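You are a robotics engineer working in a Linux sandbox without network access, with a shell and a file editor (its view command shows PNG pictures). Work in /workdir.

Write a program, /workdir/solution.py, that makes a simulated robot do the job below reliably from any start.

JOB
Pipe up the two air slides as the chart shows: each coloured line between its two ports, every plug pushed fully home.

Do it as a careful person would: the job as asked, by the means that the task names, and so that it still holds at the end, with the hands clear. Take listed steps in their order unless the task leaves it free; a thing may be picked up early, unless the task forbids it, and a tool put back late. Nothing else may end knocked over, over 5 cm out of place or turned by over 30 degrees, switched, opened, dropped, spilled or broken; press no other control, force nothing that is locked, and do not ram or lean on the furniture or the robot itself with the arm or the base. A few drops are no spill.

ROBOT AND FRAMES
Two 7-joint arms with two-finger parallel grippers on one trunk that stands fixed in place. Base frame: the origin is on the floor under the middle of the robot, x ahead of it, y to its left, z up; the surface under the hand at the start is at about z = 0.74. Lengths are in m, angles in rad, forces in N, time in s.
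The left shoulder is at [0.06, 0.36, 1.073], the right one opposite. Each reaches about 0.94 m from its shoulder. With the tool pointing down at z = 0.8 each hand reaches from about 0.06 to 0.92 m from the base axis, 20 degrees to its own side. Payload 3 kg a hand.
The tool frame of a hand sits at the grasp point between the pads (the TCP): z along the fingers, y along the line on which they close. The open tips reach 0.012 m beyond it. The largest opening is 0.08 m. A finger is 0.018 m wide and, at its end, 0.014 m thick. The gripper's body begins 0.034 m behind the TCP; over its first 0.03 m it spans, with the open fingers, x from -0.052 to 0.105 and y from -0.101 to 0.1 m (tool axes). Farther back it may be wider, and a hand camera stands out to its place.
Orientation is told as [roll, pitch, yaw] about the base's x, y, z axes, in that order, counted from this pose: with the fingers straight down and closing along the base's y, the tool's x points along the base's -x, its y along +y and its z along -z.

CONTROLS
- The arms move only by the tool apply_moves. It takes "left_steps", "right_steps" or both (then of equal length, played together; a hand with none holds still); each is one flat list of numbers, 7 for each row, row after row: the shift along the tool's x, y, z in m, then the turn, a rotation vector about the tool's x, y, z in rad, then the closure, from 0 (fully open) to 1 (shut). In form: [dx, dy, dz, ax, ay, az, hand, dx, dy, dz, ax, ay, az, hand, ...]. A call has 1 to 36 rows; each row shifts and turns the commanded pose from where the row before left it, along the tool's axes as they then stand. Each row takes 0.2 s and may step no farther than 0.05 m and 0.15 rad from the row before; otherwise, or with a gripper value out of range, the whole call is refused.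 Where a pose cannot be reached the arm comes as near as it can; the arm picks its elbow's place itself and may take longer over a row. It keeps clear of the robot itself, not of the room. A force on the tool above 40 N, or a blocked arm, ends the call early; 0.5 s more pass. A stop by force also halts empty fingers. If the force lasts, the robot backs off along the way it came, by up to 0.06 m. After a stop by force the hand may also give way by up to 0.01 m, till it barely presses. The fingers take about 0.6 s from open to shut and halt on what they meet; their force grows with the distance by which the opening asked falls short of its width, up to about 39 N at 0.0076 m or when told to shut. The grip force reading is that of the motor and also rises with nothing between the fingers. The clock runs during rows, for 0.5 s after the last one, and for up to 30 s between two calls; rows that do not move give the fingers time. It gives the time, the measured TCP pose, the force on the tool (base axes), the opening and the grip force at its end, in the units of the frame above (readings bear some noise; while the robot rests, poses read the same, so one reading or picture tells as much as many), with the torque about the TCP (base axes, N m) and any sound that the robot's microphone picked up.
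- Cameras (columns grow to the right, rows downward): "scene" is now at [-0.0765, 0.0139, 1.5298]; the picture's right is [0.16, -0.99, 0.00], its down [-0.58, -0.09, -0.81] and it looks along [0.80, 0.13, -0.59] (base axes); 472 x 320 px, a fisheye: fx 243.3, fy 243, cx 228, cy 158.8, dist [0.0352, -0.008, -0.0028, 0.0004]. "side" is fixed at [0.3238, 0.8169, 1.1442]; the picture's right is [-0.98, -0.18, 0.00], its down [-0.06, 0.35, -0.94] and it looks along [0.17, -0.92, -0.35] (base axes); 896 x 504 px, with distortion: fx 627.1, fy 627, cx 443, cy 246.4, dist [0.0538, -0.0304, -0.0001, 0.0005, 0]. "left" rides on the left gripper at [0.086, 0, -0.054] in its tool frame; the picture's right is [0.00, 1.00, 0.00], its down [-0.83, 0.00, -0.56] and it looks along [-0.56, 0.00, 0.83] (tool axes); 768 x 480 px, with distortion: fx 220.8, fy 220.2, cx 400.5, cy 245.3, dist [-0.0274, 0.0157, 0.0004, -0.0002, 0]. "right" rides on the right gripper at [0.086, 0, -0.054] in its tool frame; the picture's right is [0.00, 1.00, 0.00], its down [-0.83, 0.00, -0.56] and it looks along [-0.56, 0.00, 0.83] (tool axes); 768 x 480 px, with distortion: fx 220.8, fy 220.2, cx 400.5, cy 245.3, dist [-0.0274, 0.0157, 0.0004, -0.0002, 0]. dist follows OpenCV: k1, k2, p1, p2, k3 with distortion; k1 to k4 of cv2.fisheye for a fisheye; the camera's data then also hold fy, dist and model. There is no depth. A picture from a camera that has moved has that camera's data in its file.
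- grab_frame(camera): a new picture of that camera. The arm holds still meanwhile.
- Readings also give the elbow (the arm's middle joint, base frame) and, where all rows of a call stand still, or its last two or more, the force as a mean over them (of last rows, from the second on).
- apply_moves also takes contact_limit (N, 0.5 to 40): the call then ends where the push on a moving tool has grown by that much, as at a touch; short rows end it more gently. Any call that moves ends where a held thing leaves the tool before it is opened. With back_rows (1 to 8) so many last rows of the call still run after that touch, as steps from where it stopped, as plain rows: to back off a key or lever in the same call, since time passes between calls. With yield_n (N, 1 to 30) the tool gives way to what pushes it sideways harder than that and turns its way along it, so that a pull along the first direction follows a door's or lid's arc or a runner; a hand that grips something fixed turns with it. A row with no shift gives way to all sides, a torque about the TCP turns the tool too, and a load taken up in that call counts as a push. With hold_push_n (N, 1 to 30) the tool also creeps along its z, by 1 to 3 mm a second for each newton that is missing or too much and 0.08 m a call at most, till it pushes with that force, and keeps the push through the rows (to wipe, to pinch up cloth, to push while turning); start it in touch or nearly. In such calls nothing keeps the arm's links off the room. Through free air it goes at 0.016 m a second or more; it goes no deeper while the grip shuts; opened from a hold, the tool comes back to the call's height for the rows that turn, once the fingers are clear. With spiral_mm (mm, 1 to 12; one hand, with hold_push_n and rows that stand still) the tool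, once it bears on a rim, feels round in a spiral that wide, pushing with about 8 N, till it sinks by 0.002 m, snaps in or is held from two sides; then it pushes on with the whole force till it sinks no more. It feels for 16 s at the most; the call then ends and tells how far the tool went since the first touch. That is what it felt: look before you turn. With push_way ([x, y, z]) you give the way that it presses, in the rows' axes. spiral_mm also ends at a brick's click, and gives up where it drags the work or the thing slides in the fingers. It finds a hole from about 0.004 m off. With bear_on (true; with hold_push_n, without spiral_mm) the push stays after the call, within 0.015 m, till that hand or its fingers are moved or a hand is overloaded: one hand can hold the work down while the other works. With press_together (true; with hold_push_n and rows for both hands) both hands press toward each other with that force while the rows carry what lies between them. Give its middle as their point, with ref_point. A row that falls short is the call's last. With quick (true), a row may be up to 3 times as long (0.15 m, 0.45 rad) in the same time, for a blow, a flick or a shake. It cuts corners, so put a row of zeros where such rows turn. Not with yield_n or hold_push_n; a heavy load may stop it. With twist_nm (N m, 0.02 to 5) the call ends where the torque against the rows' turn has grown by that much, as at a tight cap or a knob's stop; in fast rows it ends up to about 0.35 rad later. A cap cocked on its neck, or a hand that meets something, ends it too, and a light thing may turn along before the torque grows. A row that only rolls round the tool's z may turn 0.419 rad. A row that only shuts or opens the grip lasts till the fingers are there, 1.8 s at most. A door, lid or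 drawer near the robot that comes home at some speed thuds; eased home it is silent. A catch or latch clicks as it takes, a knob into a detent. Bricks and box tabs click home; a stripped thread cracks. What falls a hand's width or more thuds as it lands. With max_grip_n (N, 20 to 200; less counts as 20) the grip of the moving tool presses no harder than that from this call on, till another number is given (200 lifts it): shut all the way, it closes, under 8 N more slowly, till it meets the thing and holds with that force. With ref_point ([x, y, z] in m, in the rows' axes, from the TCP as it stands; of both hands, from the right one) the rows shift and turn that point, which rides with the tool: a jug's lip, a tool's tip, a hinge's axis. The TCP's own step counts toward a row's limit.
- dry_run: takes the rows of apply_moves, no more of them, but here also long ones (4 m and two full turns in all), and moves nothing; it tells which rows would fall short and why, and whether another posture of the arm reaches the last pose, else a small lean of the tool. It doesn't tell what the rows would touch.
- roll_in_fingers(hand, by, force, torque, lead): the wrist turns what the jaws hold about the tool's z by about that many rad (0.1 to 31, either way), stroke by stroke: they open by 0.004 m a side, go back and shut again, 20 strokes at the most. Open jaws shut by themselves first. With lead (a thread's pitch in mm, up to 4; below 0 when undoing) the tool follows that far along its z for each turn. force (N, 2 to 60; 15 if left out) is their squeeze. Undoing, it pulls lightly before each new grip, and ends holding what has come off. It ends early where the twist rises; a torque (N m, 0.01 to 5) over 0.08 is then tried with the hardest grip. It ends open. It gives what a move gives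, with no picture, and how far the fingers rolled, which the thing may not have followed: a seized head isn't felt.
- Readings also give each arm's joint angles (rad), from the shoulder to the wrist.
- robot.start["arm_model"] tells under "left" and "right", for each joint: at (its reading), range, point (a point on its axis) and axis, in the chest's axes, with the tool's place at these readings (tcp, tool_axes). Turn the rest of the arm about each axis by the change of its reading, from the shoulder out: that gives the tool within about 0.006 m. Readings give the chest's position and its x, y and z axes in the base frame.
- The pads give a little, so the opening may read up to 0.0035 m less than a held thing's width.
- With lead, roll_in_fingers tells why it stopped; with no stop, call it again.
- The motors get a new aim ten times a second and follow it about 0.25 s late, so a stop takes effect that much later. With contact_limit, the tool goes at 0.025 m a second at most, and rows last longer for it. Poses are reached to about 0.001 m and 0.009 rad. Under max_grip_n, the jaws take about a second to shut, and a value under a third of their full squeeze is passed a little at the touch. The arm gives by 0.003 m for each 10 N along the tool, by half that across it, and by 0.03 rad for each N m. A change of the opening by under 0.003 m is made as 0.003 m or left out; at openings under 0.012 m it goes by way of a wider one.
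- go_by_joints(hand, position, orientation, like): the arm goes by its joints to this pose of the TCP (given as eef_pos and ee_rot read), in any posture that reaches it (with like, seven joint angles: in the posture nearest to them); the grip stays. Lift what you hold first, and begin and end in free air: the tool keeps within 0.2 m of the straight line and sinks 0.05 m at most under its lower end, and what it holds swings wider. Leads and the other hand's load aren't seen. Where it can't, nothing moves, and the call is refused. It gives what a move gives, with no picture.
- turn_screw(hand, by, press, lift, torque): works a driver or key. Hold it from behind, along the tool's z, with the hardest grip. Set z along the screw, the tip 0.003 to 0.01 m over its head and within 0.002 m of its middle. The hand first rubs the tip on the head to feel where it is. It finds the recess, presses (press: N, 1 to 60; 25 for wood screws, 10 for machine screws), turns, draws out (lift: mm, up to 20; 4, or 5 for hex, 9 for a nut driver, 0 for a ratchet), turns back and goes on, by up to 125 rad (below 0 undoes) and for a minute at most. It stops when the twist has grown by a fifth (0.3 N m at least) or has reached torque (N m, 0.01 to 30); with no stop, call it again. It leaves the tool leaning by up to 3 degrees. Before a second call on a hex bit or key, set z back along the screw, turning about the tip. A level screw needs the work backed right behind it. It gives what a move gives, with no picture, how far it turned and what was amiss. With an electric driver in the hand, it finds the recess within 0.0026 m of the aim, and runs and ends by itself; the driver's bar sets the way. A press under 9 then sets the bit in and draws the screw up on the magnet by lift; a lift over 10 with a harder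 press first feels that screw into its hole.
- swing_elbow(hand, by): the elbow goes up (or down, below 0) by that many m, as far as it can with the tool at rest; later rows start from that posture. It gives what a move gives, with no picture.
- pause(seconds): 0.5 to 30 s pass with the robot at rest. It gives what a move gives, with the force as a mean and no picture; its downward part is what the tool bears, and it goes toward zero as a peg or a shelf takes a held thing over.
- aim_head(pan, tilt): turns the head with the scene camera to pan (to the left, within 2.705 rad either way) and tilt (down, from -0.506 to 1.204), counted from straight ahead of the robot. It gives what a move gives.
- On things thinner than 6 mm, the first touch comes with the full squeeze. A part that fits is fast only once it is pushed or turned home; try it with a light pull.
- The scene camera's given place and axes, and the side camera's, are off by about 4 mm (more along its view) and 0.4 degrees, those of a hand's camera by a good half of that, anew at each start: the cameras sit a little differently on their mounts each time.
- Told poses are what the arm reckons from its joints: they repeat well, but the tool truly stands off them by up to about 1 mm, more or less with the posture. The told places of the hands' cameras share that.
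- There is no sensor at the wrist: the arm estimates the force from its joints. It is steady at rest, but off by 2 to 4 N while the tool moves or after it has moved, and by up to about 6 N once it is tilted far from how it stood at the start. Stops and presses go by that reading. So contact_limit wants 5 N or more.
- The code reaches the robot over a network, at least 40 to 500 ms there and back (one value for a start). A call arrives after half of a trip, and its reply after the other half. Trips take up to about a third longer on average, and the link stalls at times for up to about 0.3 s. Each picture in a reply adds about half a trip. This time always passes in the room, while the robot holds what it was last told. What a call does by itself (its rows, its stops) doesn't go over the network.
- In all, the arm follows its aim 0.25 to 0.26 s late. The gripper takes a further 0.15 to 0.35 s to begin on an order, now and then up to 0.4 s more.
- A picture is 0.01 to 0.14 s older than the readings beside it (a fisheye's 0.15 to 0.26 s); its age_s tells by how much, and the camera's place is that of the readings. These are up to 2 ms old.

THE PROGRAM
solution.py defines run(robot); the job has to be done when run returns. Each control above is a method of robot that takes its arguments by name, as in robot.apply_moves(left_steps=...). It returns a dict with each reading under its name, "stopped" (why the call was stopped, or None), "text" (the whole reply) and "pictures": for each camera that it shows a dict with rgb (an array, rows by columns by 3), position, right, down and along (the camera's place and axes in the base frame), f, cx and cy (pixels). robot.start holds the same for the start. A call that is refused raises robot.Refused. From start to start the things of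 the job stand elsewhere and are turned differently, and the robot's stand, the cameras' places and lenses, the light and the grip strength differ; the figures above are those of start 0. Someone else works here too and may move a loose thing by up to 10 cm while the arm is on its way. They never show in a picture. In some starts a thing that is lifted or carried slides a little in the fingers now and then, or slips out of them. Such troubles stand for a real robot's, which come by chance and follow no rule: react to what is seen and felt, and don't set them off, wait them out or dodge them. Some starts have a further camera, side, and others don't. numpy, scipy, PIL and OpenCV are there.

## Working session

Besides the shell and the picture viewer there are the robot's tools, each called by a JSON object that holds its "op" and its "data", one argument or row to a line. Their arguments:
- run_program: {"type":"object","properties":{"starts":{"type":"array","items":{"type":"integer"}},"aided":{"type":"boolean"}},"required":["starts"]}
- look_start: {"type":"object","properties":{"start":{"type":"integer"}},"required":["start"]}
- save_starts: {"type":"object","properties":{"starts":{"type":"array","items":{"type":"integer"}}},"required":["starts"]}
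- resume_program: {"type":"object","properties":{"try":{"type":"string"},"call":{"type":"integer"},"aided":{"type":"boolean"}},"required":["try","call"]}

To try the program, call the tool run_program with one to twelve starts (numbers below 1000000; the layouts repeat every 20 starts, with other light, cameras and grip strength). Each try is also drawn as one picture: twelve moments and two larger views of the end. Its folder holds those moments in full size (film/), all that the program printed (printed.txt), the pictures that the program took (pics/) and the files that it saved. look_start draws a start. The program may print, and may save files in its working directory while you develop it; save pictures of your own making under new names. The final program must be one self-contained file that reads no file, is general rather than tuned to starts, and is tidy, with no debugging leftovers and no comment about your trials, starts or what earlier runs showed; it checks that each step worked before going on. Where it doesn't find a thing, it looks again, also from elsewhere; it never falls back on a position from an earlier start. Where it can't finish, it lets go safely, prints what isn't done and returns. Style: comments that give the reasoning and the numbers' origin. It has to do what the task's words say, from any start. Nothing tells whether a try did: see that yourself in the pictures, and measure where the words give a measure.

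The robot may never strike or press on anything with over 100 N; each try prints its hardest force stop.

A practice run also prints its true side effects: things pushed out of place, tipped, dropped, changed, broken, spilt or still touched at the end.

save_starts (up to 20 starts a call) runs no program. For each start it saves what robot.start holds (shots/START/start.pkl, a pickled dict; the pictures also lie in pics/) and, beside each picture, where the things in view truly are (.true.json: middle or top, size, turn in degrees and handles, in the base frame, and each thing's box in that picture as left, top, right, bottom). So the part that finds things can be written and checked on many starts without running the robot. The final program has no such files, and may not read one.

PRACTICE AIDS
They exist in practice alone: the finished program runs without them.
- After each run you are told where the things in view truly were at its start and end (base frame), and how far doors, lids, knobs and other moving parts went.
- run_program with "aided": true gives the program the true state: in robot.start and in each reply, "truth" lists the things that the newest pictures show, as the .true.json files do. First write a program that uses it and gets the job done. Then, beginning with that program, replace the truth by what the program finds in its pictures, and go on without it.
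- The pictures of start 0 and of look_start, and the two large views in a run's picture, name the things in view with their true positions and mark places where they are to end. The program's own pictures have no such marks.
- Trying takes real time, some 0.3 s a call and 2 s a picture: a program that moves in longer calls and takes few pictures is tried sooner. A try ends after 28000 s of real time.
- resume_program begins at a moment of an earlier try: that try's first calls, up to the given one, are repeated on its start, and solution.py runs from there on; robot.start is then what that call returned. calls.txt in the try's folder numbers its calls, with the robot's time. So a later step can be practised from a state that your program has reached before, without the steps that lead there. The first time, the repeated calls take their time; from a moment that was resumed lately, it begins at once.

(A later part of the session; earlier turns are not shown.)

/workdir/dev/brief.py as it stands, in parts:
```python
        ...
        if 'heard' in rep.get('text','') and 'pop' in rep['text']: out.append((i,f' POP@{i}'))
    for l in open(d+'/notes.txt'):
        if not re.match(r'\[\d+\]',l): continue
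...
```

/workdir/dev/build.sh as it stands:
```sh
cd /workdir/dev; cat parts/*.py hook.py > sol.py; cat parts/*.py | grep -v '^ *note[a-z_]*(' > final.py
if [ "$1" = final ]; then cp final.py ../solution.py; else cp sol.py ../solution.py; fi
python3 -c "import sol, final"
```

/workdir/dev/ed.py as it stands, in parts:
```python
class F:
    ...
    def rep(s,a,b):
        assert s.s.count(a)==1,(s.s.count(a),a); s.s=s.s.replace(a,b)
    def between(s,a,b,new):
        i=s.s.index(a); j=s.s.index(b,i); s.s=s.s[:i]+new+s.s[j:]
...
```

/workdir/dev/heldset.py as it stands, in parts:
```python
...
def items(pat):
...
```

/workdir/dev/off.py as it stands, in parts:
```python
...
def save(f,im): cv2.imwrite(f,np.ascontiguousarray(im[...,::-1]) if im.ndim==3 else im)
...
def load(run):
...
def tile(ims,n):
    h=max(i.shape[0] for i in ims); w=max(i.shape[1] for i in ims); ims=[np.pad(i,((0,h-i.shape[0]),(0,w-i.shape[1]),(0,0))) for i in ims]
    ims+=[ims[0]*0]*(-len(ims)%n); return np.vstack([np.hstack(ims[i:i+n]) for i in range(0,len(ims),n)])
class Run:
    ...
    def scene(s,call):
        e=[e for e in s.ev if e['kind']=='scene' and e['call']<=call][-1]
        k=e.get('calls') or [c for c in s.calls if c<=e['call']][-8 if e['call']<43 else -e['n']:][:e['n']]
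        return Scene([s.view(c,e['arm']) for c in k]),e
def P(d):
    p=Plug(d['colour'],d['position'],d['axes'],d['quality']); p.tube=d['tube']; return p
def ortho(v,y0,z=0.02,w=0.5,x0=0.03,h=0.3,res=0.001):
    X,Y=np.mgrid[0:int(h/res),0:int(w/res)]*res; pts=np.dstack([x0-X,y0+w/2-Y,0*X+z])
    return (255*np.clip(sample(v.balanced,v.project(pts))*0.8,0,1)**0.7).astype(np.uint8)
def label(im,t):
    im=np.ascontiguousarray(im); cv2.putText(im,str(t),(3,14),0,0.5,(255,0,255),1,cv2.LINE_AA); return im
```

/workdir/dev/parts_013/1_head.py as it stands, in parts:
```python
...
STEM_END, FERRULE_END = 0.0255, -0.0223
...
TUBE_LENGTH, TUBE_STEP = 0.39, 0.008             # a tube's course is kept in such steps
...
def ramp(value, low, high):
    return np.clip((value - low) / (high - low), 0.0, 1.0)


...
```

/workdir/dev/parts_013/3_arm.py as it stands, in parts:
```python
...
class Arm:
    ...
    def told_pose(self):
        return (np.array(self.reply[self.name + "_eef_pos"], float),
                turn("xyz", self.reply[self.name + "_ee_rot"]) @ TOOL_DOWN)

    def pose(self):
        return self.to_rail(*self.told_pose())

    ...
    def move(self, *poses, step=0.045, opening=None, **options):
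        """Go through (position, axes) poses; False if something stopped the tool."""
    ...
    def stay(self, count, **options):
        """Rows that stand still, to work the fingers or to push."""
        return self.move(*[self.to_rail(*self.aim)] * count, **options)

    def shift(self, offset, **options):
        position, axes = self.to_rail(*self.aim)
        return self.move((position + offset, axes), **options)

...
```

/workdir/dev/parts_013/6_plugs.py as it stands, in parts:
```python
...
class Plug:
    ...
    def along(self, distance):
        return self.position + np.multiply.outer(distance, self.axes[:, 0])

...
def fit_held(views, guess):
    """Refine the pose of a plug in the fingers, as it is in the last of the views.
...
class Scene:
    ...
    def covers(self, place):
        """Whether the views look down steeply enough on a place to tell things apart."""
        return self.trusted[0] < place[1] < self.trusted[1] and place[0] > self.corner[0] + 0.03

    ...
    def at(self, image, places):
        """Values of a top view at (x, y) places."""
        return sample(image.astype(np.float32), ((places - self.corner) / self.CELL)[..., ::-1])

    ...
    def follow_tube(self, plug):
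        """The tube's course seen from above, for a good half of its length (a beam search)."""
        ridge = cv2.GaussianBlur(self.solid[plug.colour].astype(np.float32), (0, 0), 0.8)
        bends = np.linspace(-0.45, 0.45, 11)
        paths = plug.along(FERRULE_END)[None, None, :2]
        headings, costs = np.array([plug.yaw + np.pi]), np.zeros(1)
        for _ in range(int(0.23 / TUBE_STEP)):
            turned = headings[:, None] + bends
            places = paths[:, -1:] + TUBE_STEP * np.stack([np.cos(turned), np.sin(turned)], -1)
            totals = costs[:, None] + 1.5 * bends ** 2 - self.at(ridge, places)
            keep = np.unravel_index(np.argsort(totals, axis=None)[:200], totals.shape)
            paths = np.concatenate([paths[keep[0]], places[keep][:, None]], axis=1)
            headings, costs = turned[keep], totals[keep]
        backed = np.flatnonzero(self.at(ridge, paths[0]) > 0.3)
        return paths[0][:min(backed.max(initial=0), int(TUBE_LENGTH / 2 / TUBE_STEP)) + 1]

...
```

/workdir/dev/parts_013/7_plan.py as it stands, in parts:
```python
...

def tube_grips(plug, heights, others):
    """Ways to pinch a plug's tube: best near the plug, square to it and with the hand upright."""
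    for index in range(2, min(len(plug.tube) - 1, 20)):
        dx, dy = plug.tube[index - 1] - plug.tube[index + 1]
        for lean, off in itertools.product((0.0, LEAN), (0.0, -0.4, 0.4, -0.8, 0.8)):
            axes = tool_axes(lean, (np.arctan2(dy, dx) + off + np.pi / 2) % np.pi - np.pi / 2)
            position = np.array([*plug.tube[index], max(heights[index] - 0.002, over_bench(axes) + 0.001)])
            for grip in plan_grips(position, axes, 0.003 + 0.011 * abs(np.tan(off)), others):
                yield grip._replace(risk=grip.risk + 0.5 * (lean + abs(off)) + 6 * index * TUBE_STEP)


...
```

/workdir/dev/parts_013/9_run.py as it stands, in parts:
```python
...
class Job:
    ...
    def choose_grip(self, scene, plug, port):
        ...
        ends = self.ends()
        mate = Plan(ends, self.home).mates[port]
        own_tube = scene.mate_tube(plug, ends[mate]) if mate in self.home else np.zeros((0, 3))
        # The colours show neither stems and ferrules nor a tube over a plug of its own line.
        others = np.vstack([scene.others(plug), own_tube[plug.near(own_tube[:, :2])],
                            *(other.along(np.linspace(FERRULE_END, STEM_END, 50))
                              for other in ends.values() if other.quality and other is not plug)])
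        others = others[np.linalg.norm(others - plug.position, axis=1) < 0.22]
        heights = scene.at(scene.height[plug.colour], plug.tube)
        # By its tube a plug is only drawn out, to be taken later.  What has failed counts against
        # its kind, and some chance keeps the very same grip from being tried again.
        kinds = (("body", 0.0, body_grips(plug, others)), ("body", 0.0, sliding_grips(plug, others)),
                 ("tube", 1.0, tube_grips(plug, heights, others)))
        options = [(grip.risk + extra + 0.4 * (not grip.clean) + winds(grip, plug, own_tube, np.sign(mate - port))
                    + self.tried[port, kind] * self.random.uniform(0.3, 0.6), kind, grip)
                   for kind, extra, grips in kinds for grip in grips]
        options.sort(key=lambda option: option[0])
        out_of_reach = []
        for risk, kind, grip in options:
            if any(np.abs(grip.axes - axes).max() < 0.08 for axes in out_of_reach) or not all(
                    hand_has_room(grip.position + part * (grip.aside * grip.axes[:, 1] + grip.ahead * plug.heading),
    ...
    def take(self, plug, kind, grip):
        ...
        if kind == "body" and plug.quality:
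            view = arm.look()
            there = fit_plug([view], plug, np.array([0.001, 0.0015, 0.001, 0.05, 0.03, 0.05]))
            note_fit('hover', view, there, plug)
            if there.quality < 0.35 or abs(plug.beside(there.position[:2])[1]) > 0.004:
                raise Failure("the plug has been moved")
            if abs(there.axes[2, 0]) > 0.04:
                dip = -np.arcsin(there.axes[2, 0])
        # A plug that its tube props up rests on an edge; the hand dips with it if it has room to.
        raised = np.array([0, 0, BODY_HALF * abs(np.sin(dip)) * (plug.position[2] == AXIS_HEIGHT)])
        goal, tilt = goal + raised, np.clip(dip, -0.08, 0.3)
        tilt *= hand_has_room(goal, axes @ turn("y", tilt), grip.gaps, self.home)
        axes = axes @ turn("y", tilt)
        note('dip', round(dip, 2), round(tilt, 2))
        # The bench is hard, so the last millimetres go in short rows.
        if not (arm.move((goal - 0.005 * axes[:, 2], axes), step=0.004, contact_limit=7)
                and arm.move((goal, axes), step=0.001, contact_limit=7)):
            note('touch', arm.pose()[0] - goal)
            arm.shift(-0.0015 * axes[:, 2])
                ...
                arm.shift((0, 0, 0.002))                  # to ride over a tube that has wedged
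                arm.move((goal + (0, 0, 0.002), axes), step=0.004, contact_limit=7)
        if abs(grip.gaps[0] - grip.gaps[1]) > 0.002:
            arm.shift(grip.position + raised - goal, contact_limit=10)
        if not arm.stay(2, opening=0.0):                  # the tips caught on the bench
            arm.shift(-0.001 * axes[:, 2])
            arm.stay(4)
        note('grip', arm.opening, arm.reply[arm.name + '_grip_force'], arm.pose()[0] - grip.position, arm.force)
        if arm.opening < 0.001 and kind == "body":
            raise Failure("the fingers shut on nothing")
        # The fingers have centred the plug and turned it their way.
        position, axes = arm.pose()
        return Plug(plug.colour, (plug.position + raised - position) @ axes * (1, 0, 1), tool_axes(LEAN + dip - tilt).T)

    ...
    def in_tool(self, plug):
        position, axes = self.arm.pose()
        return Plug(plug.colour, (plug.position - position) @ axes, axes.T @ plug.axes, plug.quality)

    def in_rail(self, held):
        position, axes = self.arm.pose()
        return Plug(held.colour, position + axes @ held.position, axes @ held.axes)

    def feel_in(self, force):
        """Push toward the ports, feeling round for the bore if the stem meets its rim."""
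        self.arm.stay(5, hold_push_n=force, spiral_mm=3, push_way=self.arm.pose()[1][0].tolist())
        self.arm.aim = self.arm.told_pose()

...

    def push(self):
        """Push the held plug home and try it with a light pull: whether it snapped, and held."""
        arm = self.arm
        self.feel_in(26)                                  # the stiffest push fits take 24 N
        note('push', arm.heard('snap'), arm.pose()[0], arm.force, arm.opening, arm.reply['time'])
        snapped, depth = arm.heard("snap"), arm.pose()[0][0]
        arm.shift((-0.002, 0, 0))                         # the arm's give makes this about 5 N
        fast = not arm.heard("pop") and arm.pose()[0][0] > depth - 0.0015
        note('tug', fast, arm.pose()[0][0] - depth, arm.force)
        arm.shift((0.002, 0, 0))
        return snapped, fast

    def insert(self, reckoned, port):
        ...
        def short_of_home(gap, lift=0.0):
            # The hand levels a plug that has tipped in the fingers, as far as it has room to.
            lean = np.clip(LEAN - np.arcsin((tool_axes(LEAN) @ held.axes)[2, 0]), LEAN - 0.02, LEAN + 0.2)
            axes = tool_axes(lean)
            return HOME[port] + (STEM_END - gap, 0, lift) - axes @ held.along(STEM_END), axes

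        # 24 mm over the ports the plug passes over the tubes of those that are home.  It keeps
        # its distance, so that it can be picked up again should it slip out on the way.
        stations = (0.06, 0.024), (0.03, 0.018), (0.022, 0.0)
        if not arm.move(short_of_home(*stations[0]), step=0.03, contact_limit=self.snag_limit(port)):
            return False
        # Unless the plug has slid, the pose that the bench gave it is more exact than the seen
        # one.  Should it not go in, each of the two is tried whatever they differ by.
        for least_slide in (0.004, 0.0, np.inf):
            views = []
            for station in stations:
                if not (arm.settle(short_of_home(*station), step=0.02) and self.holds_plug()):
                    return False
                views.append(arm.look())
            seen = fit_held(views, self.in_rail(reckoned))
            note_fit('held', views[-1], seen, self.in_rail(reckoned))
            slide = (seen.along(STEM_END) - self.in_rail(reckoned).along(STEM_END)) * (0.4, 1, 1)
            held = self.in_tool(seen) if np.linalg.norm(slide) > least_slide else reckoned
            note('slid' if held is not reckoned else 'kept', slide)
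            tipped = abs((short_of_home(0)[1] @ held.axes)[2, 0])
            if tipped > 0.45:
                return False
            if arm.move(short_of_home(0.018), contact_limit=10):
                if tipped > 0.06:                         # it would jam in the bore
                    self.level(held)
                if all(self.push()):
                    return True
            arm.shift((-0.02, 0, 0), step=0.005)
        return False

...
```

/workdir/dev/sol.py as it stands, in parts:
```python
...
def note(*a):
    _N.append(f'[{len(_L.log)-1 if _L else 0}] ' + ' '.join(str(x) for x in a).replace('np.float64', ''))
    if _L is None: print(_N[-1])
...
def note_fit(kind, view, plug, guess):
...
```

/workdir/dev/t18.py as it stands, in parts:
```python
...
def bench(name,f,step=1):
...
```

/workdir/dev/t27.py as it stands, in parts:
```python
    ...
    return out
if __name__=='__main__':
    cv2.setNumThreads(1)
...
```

View /workdir/dev/a.png

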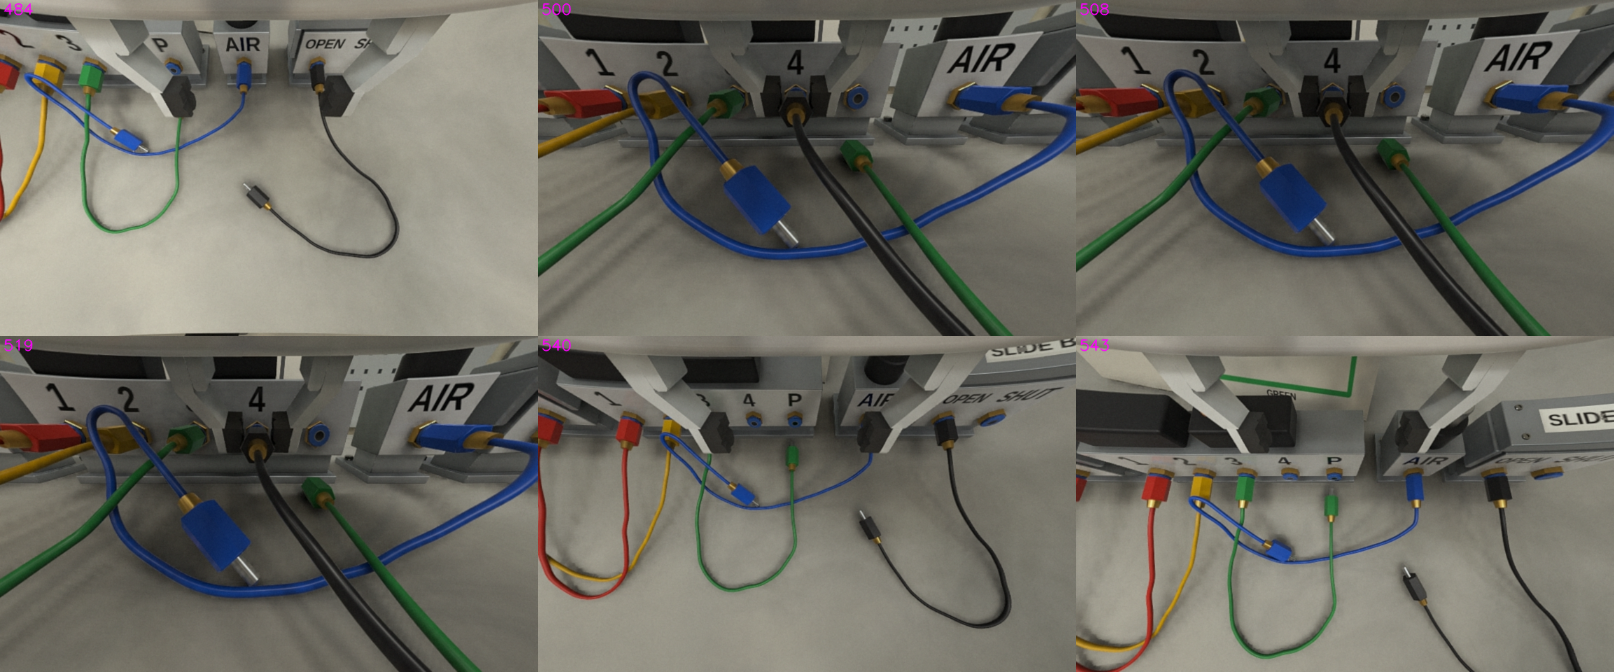

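```bash
cd /workdir/runs; python3 - <<'E'
import pickle,glob,numpy as np
log=pickle.load(open(f'/workdir/runs/013_start94/log.pkl','rb'))
for c in range(484,535):
    n,kw,r=log[c]
    if n in('apply_moves','go_by_joints'): print(c,{k:v for k,v in kw.items() if 'steps' not in k and k!='push_way'},r['right_joint angles'],(r['stopped'] or '')[:110],[l for l in r['text'].splitlines() if 'touch' in l or 'reach' in l or 'short' in l])
# joint 6 at all pushes
rows=[]
for d in sorted(glob.glob('01[1-3]_*')):
    log=pickle.load(open(d+'/log.pkl','rb'))
    for c,(n,kw,r) in enumerate(log):
        if kw.get('hold_push_n')==26:
            h='left' if 'left_steps' in kw else 'right'; j=r[h+'_joint angles']
            rows.append((j[5],j[4],j[2],'snap' in r['text'],d,c))
rows.sort()
for x in rows[:25]: print(x)
print(len(rows))
E
```

```text
486 {} [-0.724, 0.45, 1.29, 2.759, 1.028, -0.333, -1.435]  []
487 {} [-0.506, 0.679, 1.037, 2.667, 0.864, -0.492, -1.396]  []
488 {'contact_limit': 10} [-0.429, 0.726, 0.949, 2.635, 0.782, -0.513, -1.339]  []
490 {'contact_limit': 7} [-0.367, 0.754, 0.874, 2.609, 0.71, -0.518, -1.279]  []
491 {'contact_limit': 7} [-0.356, 0.768, 0.862, 2.597, 0.705, -0.524, -1.281]  []
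492 {} [-0.354, 0.771, 0.86, 2.597, 0.702, -0.527, -1.281]  []
493 {'contact_limit': 12} [-0.529, 0.51, 1.042, 2.751, 0.738, -0.387, -1.204]  []
494 {'contact_limit': 12} [0.801, 0.817, 0.016, 1.534, 2.541, -0.576, -1.868]  []
495 {} [0.799, 0.817, 0.019, 1.532, 2.539, -0.578, -1.868]  []
497 {} [0.864, 0.904, -0.171, 1.379, 2.847, -0.574, -2.135]  []
499 {} [0.846, 0.956, -0.157, 1.33, 2.833, -0.569, -2.128]  []
501 {'contact_limit': 10} [0.841, 0.958, -0.154, 1.326, 2.833, -0.571, -2.131]  ['right hand out of reach, approached as far as the arm can: row 1 (row 1: joint 5, 6 at its end (1 is at the shoulder); short by 0.005 m and 0.017 rad)']
502 {} [0.857, 0.904, -0.112, 1.433, 2.719, -0.539, -2.004]  []
503 {} [0.826, 0.815, -0.021, 1.532, 2.595, -0.564, -1.904]  []
505 {} [0.867, 0.899, -0.18, 1.386, 2.866, -0.564, -2.157]  []
507 {} [0.85, 0.958, -0.168, 1.33, 2.855, -0.567, -2.143]  []
509 {'contact_limit': 10} [0.866, 0.972, -0.185, 1.309, 2.84, -0.572, -2.126]  []
510 {'hold_push_n': 26, 'spiral_mm': 3} [0.85, 0.986, -0.175, 1.281, 2.836, -0.583, -2.135]  ['right hand out of reach, approached as far as the arm can: row 3, 4, 5 (row 3: joint 5, 6 at its end (1 is at the shoulder); short by 0.0 m and 0.0 rad)']
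511 {} [0.853, 0.983, -0.176, 1.29, 2.834, -0.581, -2.129]  []
512 {} [0.848, 0.986, -0.173, 1.279, 2.833, -0.585, -2.133]  []
513 {} [0.897, 0.941, -0.194, 1.374, 2.819, -0.55, -2.084]  []
514 {} [0.894, 0.819, -0.105, 1.536, 2.635, -0.539, -1.901]  []
516 {} [0.819, 0.888, -0.054, 1.419, 2.615, -0.571, -1.95]  []
518 {} [0.803, 0.942, -0.047, 1.37, 2.602, -0.567, -1.939]  []
520 {'contact_limit': 10} [0.84, 0.965, -0.162, 1.311, 2.861, -0.572, -2.164]  []
521 {'hold_push_n': 26, 'spiral_mm': 3} [0.834, 0.967, -0.161, 1.309, 2.857, -0.572, -2.166]  ['right hand out of reach, approached as far as the arm can: row 1, 2, 3, 4, 5 (row 1: joint 5, 6 at its end (1 is at the shoulder); short by 0.0 m and 0.0 rad)']
522 {} [0.84, 0.962, -0.162, 1.319, 2.855, -0.569, -2.159]  []
523 {} [0.833, 0.967, -0.159, 1.309, 2.854, -0.572, -2.164]  []
524 {} [0.845, 0.922, -0.12, 1.395, 2.768, -0.559, -2.061]  []
526 {'contact_limit': 12} [0.967, 0.473, -0.307, 2.206, 2.48, -0.211, -1.792]  []
527 {'contact_limit': 7} [1.061, 0.656, -0.387, 2.166, 2.487, -0.086, -1.709]  []
528 {} [1.061, 0.656, -0.387, 2.166, 2.487, -0.086, -1.709]  []
529 {'contact_limit': 8} [1.079, 0.572, -0.389, 2.218, 2.471, -0.124, -1.703]  []
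530 {'contact_limit': 8} [1.061, 0.3, -0.316, 2.34, 2.431, -0.293, -1.703]  []
531 {'contact_limit': 8} [1.079, 0.223, -0.436, 2.475, 2.32, -0.213, -1.684]  []
532 {'contact_limit': 8} [1.052, 0.387, -0.218, 2.182, 2.508, -0.387, -1.709]  []
533 {} [1.436, 0.162, -0.475, 2.332, 2.103, -0.527, -1.272]  []
534 {'hand': 'right', 'position': [0.4445, -0.0903, 0.9717], 'orientation': [0.0, 0.0, 0.0], 'like': [-0.6116853389313428, 0.2, 0.0, 2.2, 0.0, 0.8, -0.6116853389313428]} [-0.182, -0.127, 0.794, 2.456, 0.126, 0.778, 0.522]  []
(-0.588, 2.637, 0.082, True, '012_start52', 265)
(-0.583, 2.836, -0.175, False, '013_start94', 510)
(-0.572, 2.857, -0.161, False, '013_start94', 521)
(-0.531, -0.311, -0.405, False, '011_start41', 435)
(-0.525, 1.831, 0.557, True, '013_start117', 187)
(-0.478, 1.99, 0.375, False, '012_start97', 231)
(-0.459, -1.861, -0.682, True, '013_start83', 345)
(-0.442, 1.922, 0.415, True, '011_start77', 191)
(-0.431, 2.405, 0.145, True, '011_start77', 234)
(-0.408, 2.44, 0.106, True, '013_start117', 287)
(-0.351, 0.323, -0.222, True, '013_start83', 416)
(-0.349, -0.332, -0.414, False, '012_start74', 567)
(-0.311, -0.236, -0.323, True, '012_start74', 656)
(-0.311, 2.197, 0.258, True, '013_start83', 470)
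(-0.213, -0.145, -0.047, False, '012_start97', 582)
(-0.206, -1.541, -0.321, False, '013_start83', 334)
(-0.204, 0.131, -0.23, True, '012_start97', 547)
(-0.19, 0.126, -0.126, False, '013_start94', 1189)
(-0.178, -0.511, -0.15, True, '011_start43', 198)
(-0.173, 0.031, -0.117, True, '011_start77', 268)
(-0.168, -0.375, -0.218, True, '011_start43', 229)
(-0.166, 0.126, -0.321, False, '011_start77', 504)
(-0.164, -0.99, -0.244, True, '012_start48', 393)
(-0.164, 0.099, -0.112, True, '012_start97', 286)
(-0.164, 0.412, -0.021, True, '013_start117', 323)
440
```

```bash
cd /workdir/dev; cat > t29.py <<'E'
from off import *
rows=[]
for d in sorted(glob.glob('../runs/01[1-9]_*')):
    log=pickle.load(open(d+'/log.pkl','rb')); ev=pickle.load(open(d+'/events.pkl','rb'))
    held=[e for e in ev if e['kind']=='held']
    for i,e in enumerate(held):
        c=e['call']; h=e['arm']['name']; t=log[c][2].get('truth')
        if not t: continue
        t=t['things'] if isinstance(t,dict) else t
        cc=e['arm']['rail'][:3]+e['plug']['position']
        t=[x for x in t if x['name']==e['plug']['colour']+' plug']
        if not t: continue
        t=min(t,key=lambda x:np.linalg.norm(cc-x['centre']))
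        nxt=[k for k in range(c,min(c+7,len(log))) if log[k][1].get('hold_push_n')==26]
        if not nxt: continue
        k=nxt[0]; lean0=-log[c-1][2][h+'_ee_rot'][1]; lean1=-log[c+1][2][h+'_ee_rot'][1]
        first= i==0 or c-held[i-1]['call']>16
        rows.append((np.radians(t.get('tilt',90)-90)+lean1-lean0, np.arcsin(e['plug']['axes'][2,0])+lean1-lean0, np.arcsin(e['guess']['axes'][2,0])+lean1-lean0, e['plug']['quality'],'snap' in log[k][2]['text'],k-c>2,first,d[-12:],c))
rows.sort()
for r in rows:
    if abs(r[0])>0.05 or not r[4] or abs(r[1]-r[2])>0.08: print('true %.2f seen %.2f reck %.2f q %.2f snap %d level %d first %d %s %d'%r)
a=np.array([r[:3] for r in rows if r[7].startswith(('013','13_'))]); print(len(rows),len(a),'seen-true',np.quantile(a[:,1]-a[:,0],[.02,.1,.5,.9,.98]),'reck-true',np.quantile(a[:,2]-a[:,0],[.02,.1,.5,.9,.98]))
E
python3 t29.py
```

```text
true -0.63 seen -0.48 reck -0.00 q 0.20 snap 0 level 0 first 0 013_start113 410
true -0.58 seen 0.18 reck -0.01 q 0.21 snap 0 level 0 first 0 /012_start73 606
true -0.50 seen 0.06 reck -0.02 q 0.31 snap 0 level 0 first 0 /012_start73 595
true -0.33 seen 0.00 reck 0.04 q 0.43 snap 0 level 0 first 1 /012_start73 584
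true -0.30 seen 0.04 reck 0.02 q 0.38 snap 0 level 0 first 0 /013_start94 1089
true -0.29 seen -0.34 reck 0.02 q 0.47 snap 0 level 0 first 0 /013_start94 1100
true -0.26 seen -0.12 reck 0.00 q 0.94 snap 0 level 0 first 1 /011_start66 576
true -0.23 seen -0.10 reck -0.00 q 0.78 snap 0 level 0 first 1 /013_start94 1471
true -0.22 seen 0.05 reck 0.01 q 0.69 snap 0 level 0 first 0 /012_start73 463
true -0.22 seen -0.11 reck -0.00 q 0.87 snap 0 level 0 first 0 /011_start66 598
true -0.22 seen 0.00 reck 0.00 q 0.76 snap 0 level 0 first 0 /012_start73 452
true -0.22 seen -0.00 reck 0.01 q 0.70 snap 0 level 0 first 1 /012_start73 441
true -0.21 seen -0.10 reck 0.00 q 0.98 snap 0 level 0 first 0 /012_start74 576
true -0.17 seen -0.10 reck -0.00 q 1.02 snap 0 level 0 first 1 /012_start74 554
true -0.16 seen -0.03 reck -0.00 q 0.72 snap 0 level 0 first 1 /011_start77 491
true -0.15 seen -0.00 reck 0.09 q 0.93 snap 0 level 0 first 0 /012_start74 565
true -0.14 seen -0.02 reck 0.00 q 0.66 snap 0 level 0 first 1 /012_start73 510
true -0.11 seen 0.00 reck 0.12 q 0.99 snap 0 level 0 first 0 /011_start66 587
true -0.11 seen -0.02 reck 0.00 q 0.69 snap 0 level 0 first 0 /012_start73 532
true -0.10 seen 0.19 reck 0.03 q 0.18 snap 0 level 1 first 1 /013_start94 1075
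true -0.09 seen -0.10 reck 0.15 q 0.37 snap 0 level 1 first 0 /013_start94 1309
true -0.08 seen -0.00 reck 0.04 q 0.76 snap 0 level 0 first 0 /012_start73 521
true -0.08 seen -0.12 reck 0.00 q 0.80 snap 0 level 0 first 1 /012_start70 375
true -0.07 seen -0.05 reck 0.00 q 0.66 snap 0 level 0 first 1 /011_start50 448
true -0.06 seen -0.02 reck 0.00 q 0.51 snap 0 level 0 first 0 /011_start77 513
true -0.05 seen -0.00 reck 0.02 q 0.60 snap 0 level 0 first 0 /011_start77 502
true -0.04 seen -0.11 reck -0.00 q 0.71 snap 0 level 0 first 1 /012_start74 720
true -0.02 seen 0.07 reck -0.02 q 0.39 snap 0 level 0 first 1 /012_start74 643
true -0.02 seen 0.08 reck -0.02 q 0.58 snap 1 level 0 first 1 /012_start86 256
true -0.02 seen 0.00 reck 0.12 q 0.76 snap 1 level 0 first 0 /013_start94 1482
true -0.02 seen 0.06 reck -0.02 q 0.27 snap 1 level 0 first 1 /011_start77 554
true -0.00 seen -0.00 reck 0.00 q 0.61 snap 0 level 0 first 1 /012_start63 229
true 0.00 seen 0.10 reck 0.00 q 0.60 snap 1 level 0 first 1 /011_start50 214
true 0.01 seen -0.03 reck 0.01 q 0.68 snap 0 level 0 first 0 /013_start94 519
true 0.02 seen 0.10 reck 0.00 q 0.53 snap 1 level 0 first 1 /012_start74 247
true 0.02 seen -0.01 reck 0.03 q 0.65 snap 0 level 0 first 0 /013_start94 508
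true 0.03 seen 0.06 reck -0.00 q 0.84 snap 0 level 0 first 1 /013_start83 332
true 0.05 seen -0.00 reck 0.13 q 0.62 snap 1 level 0 first 0 /012_start74 654
true 0.05 seen 0.04 reck 0.00 q 0.45 snap 1 level 0 first 1 /012_start63 277
true 0.05 seen 0.08 reck 0.00 q 0.65 snap 1 level 0 first 1 /011_start59 444
true 0.07 seen -0.03 reck -0.00 q 0.23 snap 0 level 0 first 1 /012_start73 398
true 0.07 seen 0.08 reck -0.01 q 0.42 snap 1 level 0 first 1 /011_start49 363
true 0.07 seen 0.08 reck -0.00 q 0.55 snap 1 level 0 first 1 /011_start50 148
true 0.08 seen 0.10 reck 0.00 q 0.40 snap 1 level 0 first 0 013_start106 645
true 0.09 seen 0.10 reck -0.00 q 0.43 snap 1 level 0 first 1 /012_start86 194
true 0.09 seen 0.08 reck 0.00 q 0.61 snap 1 level 0 first 1 /013_start94 463
true 0.10 seen 0.28 reck 0.15 q 0.12 snap 0 level 1 first 0 /013_start94 1295
true 0.12 seen 0.10 reck -0.00 q 0.45 snap 0 level 0 first 1 013_start106 620
true 0.12 seen 0.10 reck 0.15 q 0.26 snap 0 level 1 first 1 /013_start94 1281
true 0.12 seen 0.09 reck -0.05 q 0.48 snap 0 level 1 first 0 013_start106 631
true 0.16 seen 0.10 reck -0.00 q 0.88 snap 0 level 0 first 1 /012_start97 229
true 0.16 seen 0.12 reck -0.00 q 0.87 snap 1 level 0 first 1 /013_start83 134
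true 0.19 seen 0.15 reck -0.00 q 0.65 snap 0 level 0 first 0 013_start113 566
true 0.21 seen 0.19 reck -0.02 q 0.72 snap 0 level 1 first 0 013_start113 552
true 0.22 seen 0.34 reck -0.02 q 0.60 snap 0 level 1 first 0 013_start113 396
true 0.23 seen 0.19 reck 0.00 q 0.69 snap 0 level 0 first 1 013_start113 541
true 0.36 seen -0.00 reck 0.03 q 0.59 snap 0 level 0 first 1 /013_start94 813
true 0.36 seen -0.02 reck 0.20 q 0.46 snap 0 level 0 first 1 013_start113 385
true 0.41 seen -0.01 reck 0.16 q 0.31 snap 0 level 0 first 1 /011_start41 433
true 1.01 seen 0.44 reck -0.02 q 0.62 snap 0 level 1 first 0 /013_start94 824
true 1.18 seen 0.56 reck -0.01 q 0.62 snap 0 level 0 first 0 /013_start94 838
407 38 seen-true [-0.1274 -0.0304 -0.0062  0.0109  0.1256] reck-true [-0.2301 -0.1786 -0.001   0.0077  0.1848]
```

```bash
cd /workdir/dev; cat ed.py; python3 - <<'E'
from ed import F
with F('6_plugs') as f:
    f.rep('''        bends = np.linspace(-0.45, 0.45, 11)
''','''        bends = np.r_[-0.7, np.linspace(-0.45, 0.45, 11), 0.7]
''')
    f.rep('''            keep = np.unravel_index(np.argsort(totals, axis=None)[:200], totals.shape)
''','''            # Of like paths only the best goes on, so that the beam fans out where the tube is hidden.
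            ranked = np.argsort(totals, axis=None)
            states = np.dstack([places / 0.003, turned / 0.2]).reshape(-1, 3).round() @ (1e6, 1e3, 1)
            firsts = np.sort(np.unique(states[ranked], return_index=True)[1])
            keep = np.unravel_index(ranked[firsts[:1500]], totals.shape)
''')
with F('7_plan') as f:
    f.rep('''def tube_grips(plug, heights, others):
    """Ways to pinch a plug's tube: best near the plug, square to it and with the hand upright."""
''','''def tube_grips(plug, scene, others):
    """Ways to pinch a plug's tube: best where it shows, near the plug, square to it and upright."""
    heights = scene.at(scene.height[plug.colour], plug.tube)
    hidden = scene.at(ndimage.maximum_filter(scene.solid[plug.colour], 3), plug.tube) < 0.4
''')
    f.rep('''                yield grip._replace(risk=grip.risk + 0.5 * (lean + abs(off)) + 6 * index * TUBE_STEP)
''','''                yield grip._replace(risk=grip.risk + 0.5 * (lean + abs(off) + hidden[index]) + 6 * index * TUBE_STEP)
''')
with F('9_run') as f:
    f.rep('''        heights = scene.at(scene.height[plug.colour], plug.tube)
''','')
    f.rep('tube_grips(plug, heights, others)','tube_grips(plug, scene, others)')
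    f.rep('''        # A plug that its tube props up rests on an edge; the hand dips with it if it has room to.
''','''        # A plug that its tube props up rests on an edge.  The hand dips with it if it has room to,
        # but rather too little: at the port it can raise a stem by leaning back, and hardly lower it.
''')
    f.rep('np.clip(dip, -0.08, 0.3)','np.clip(dip - np.clip(dip, 0, 0.12), -0.08, 0.3)')
    f.rep('''        if arm.opening < 0.001 and kind == "body":
''','''        if arm.opening < 0.001:                           # a tube reads 2 to 3 mm
''')
    f.between('    def feel_in(self, force):','    def push(self):','')
    f.rep('''        self.feel_in(26)                                  # the stiffest push fits take 24 N
''','''        # The stiffest push fits take 24 N; the spiral finds the bore if the stem meets its rim.
        arm.stay(5, hold_push_n=26, spiral_mm=3, push_way=arm.pose()[1][0].tolist())
        arm.aim = arm.told_pose()
''')
    f.between('            seen = fit_held(views, self.in_rail(reckoned))','            arm.shift((-0.02, 0, 0), step=0.005)','''            expected = self.in_rail(reckoned)
            seen = fit_held(views, expected)
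            note_fit('held', views[-1], seen, expected)
            slide = np.linalg.norm((seen.along(STEM_END) - expected.along(STEM_END)) / (0.01, 0.004, 0.004))
            swing = abs(seen.axes[2, 0] - expected.axes[2, 0]) / 0.11
            held = self.in_tool(seen) if max(slide, swing) > tolerance else reckoned
            note('slid' if held is not reckoned else 'kept', round(slide, 2), round(swing, 2))
            if abs((short_of_home(0)[1] @ held.axes)[2, 0]) > 0.13:
                return False                              # tipped so far, the stem jams in the bore
            if arm.move(short_of_home(0.018), contact_limit=10) and all(self.push()):
                return True
''')
    f.rep('''        # Unless the plug has slid, the pose that the bench gave it is more exact than the seen
        # one.  Should it not go in, each of the two is tried whatever they differ by.
        for least_slide in (0.004, 0.0, np.inf):
''','''        # Unless the plug has slid by more than the camera errs, the pose that the bench gave it is
        # more exact than the seen one.  Should it not go in, each of the two is tried regardless.
        for tolerance in (1.0, 0.0, np.inf):
''')
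E
sh build.sh; sed -n '/def push/,/def press_home/p' parts/9_run.py
cat > t30.py <<'E'
from off import *
import sys,time
from multiprocessing import Pool
def work(d):
    r=Run(d.split('/')[-1]); ims=[]; n=0; tt=0
    calls=[int(l[1:l.index(']')]) for l in open(d+'/notes.txt') if ' PORT ' in l and (' tube ' in l or 'shut' in l)]
    for c in calls[:7]:
        sc,e=r.scene(c)
        for q in e['loose']+list(e['home'].values()):
            p=P(q)
            if not sc.covers(p.position) or not (p.quality or p.position[2]>0.04): continue
            t=time.time(); new=sc.follow_tube(p); tt+=time.time()-t; n+=1; k=min(len(new),len(p.tube))
            if np.linalg.norm(new[:k]-p.tube[:k],axis=1).max()>0.012:
                y0=p.position[1]; res=0.0011; im=ortho(sc.views[1],y0,z=0.012,w=0.32,x0=0.01,h=0.27,res=res); px=lambda q:np.c_[(y0+0.16-q[:,1])/res,(0.01-q[:,0])/res].round().astype(np.int32)
                cv2.polylines(im,[px(p.tube)],False,(255,0,255),1); cv2.polylines(im,[px(new)],False,(0,220,220),1); ims.append(label(im,f'{d[-3:]}:{c} {p.colour}'))
    return ims,n,tt
if __name__=='__main__':
    with Pool(4) as p: res=p.map(work,sorted(glob.glob('../runs/01[23]_*')))
    ims=sum((x[0] for x in res),[]); n=sum(x[1] for x in res); print(len(ims),n,sum(x[2] for x in res)/n); save('a.png',tile(ims[:36],6))
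E
nproc; time python3 t30.py
```

```text
class F:
    def __init__(s,p): s.p='/workdir/dev/parts/'+p+'.py'; s.s=open(s.p).read()
    def rep(s,a,b):
        assert s.s.count(a)==1,(s.s.count(a),a); s.s=s.s.replace(a,b)
    def between(s,a,b,new):
        i=s.s.index(a); j=s.s.index(b,i); s.s=s.s[:i]+new+s.s[j:]
    def __enter__(s): return s
    def __exit__(s,t,*a):
        if t is None: open(s.p,'w').write(s.s)
    def push(self):
        """Push the held plug home and try it with a light pull: whether it snapped, and held."""
        arm = self.arm
        # The stiffest push fits take 24 N; the spiral finds the bore if the stem meets its rim.
        arm.stay(5, hold_push_n=26, spiral_mm=3, push_way=arm.pose()[1][0].tolist())
        arm.aim = arm.told_pose()
        note('push', arm.heard('snap'), arm.pose()[0], arm.force, arm.opening, arm.reply['time'])
        snapped, depth = arm.heard("snap"), arm.pose()[0][0]
        arm.shift((-0.002, 0, 0))                         # the arm's give makes this about 5 N
        fast = not arm.heard("pop") and arm.pose()[0][0] > depth - 0.0015
        note('tug', fast, arm.pose()[0][0] - depth, arm.force)
        arm.shift((0.002, 0, 0))
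        return snapped, fast

    def insert(self, reckoned, port):
        """Carry the held plug to its port and push it home; False if it will not go in."""
        arm, held = self.arm, reckoned

        def short_of_home(gap, lift=0.0):
            # The hand levels a plug that has tipped in the fingers, as far as it has room to.
            lean = np.clip(LEAN - np.arcsin((tool_axes(LEAN) @ held.axes)[2, 0]), LEAN - 0.02, LEAN + 0.2)
            axes = tool_axes(lean)
            return HOME[port] + (STEM_END - gap, 0, lift) - axes @ held.along(STEM_END), axes

        # 24 mm over the ports the plug passes over the tubes of those that are home.  It keeps
        # its distance, so that it can be picked up again should it slip out on the way.
        stations = (0.06, 0.024), (0.03, 0.018), (0.022, 0.0)
        if not arm.move(short_of_home(*stations[0]), step=0.03, contact_limit=self.snag_limit(port)):
            return False
        # Unless the plug has slid by more than the camera errs, the pose that the bench gave it is
        # more exact than the seen one.  Should it not go in, each of the two is tried regardless.
        for tolerance in (1.0, 0.0, np.inf):
            views = []
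            for station in stations:
                if not (arm.settle(short_of_home(*station), step=0.02) and self.holds_plug()):
                    return False
                views.append(arm.look())
            expected = self.in_rail(reckoned)
            seen = fit_held(views, expected)
            note_fit('held', views[-1], seen, expected)
            slide = np.linalg.norm((seen.along(STEM_END) - expected.along(STEM_END)) / (0.01, 0.004, 0.004))
            swing = abs(seen.axes[2, 0] - expected.axes[2, 0]) / 0.11
            held = self.in_tool(seen) if max(slide, swing) > tolerance else reckoned
            note('slid' if held is not reckoned else 'kept', round(slide, 2), round(swing, 2))
            if abs((short_of_home(0)[1] @ held.axes)[2, 0]) > 0.13:
                return False                              # tipped so far, the stem jams in the bore
            if arm.move(short_of_home(0.018), contact_limit=10) and all(self.push()):
                return True
            arm.shift((-0.02, 0, 0), step=0.005)
        return False

    def press_home(self, plug, port):
2
23 440 0.13435642285780472
real	0m43.469s
user	1m14.406s
sys	0m1.719s
```

View /workdir/dev/a.png

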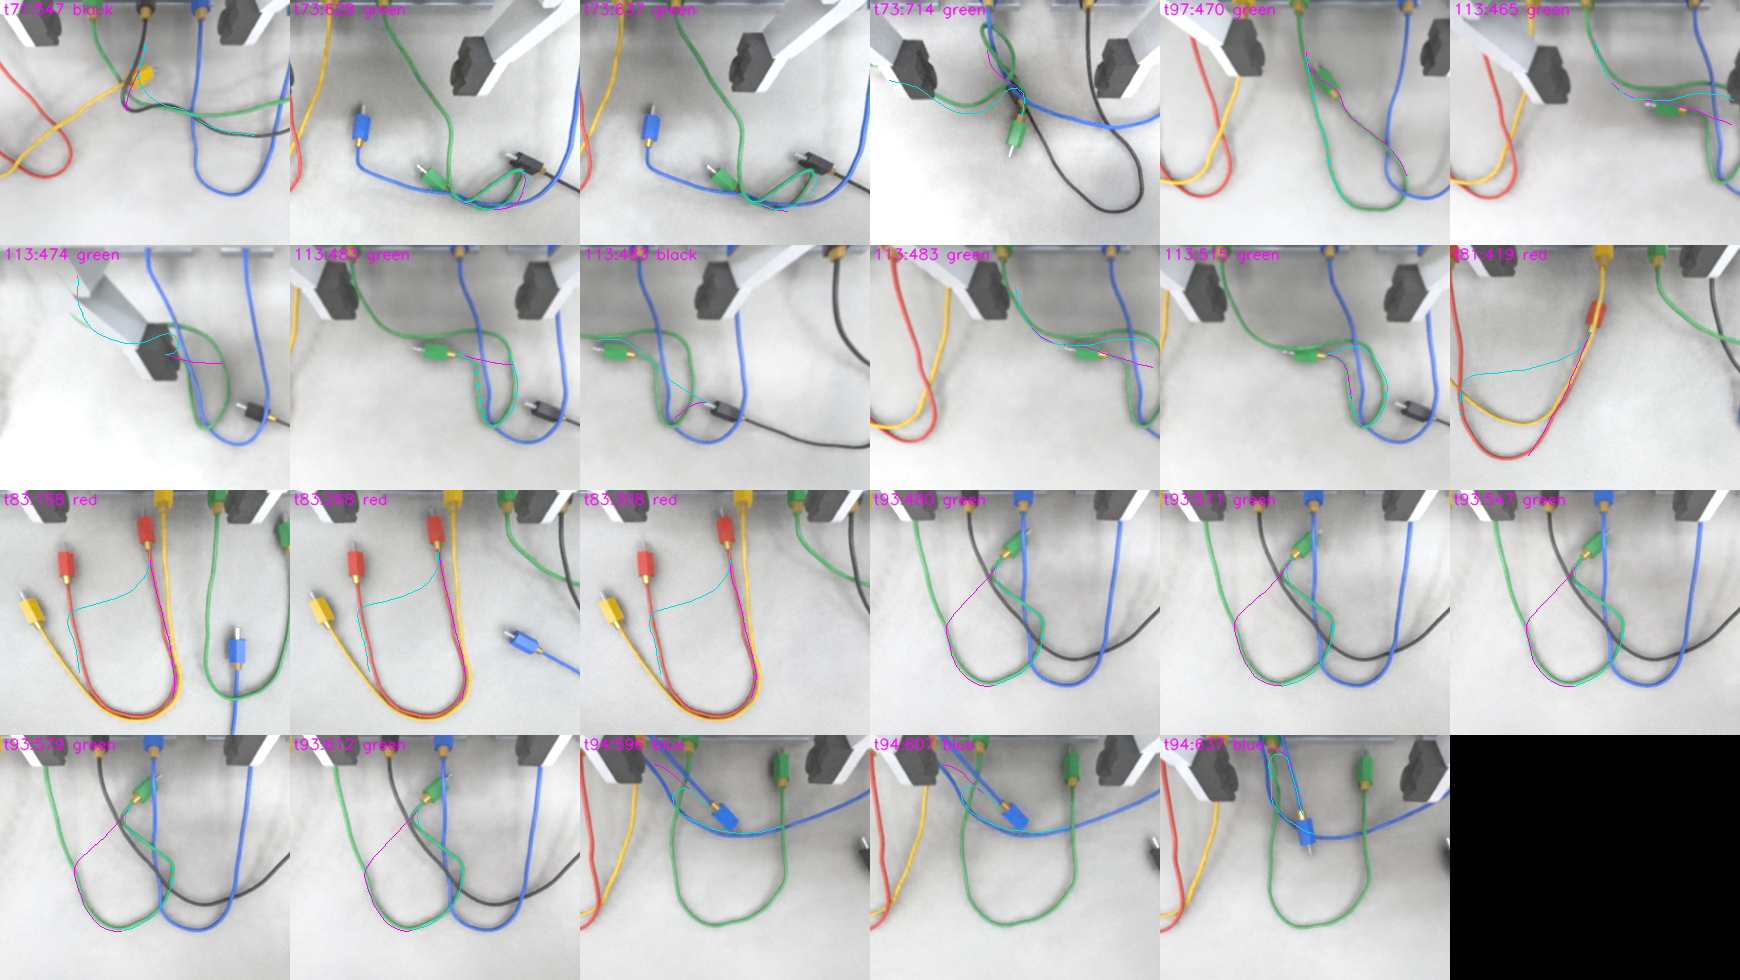

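```bash
cd /workdir/dev; python3 - <<'E'
from ed import F
with F('6_plugs') as f:
    f.rep('''        bends = np.r_[-0.7''','''        # It may run hidden under another line, but hardly across the bare bench.
        covered = ndimage.maximum_filter(np.max([~self.shown, *self.solid.values()], axis=0), 5)
        reward = ridge + ramp(covered, 0.1, 0.5)
        bends = np.r_[-0.7''')
    f.rep('1.5 * bends ** 2 - self.at(ridge, places)','1.5 * bends ** 2 - self.at(reward, places)')
E
sh build.sh; time python3 t30.py
```

```text
22 440 0.1355170650915666
real	0m43.181s
user	1m14.745s
sys	0m1.537s
```

View /workdir/dev/a.png

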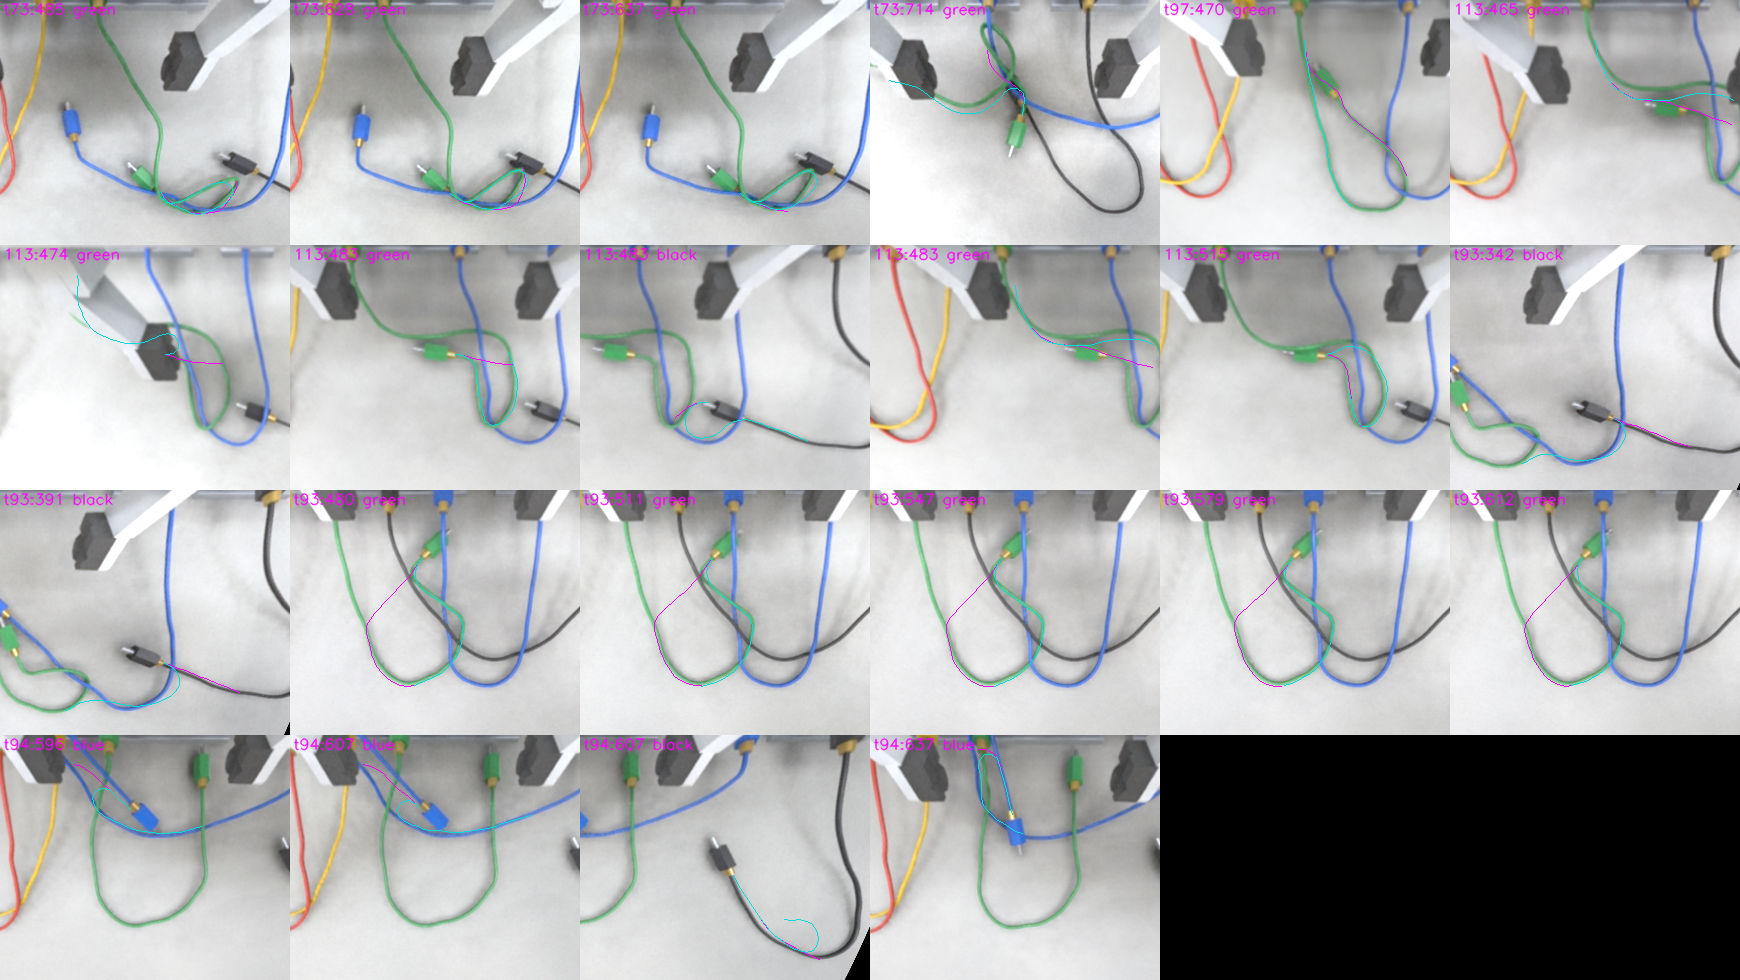

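```bash
cd /workdir/dev; python3 - <<'E'
from ed import F
with F('6_plugs') as f:
    f.between('        # It may run hidden under another line','        bends = np.r_[-0.7','''        # It may run out of view or under another line, but hardly across the bare bench.
        bare = ramp(ndimage.maximum_filter(np.max(list(self.solid.values()), axis=0), 5), 0.5, 0.1)
        reward = (ridge - 0.5 - bare) * self.shown
''')
E
sh build.sh; time python3 t30.py
```

```text
16 440 0.13714043172923002
real	0m43.610s
user	1m15.644s
sys	0m1.393s
```

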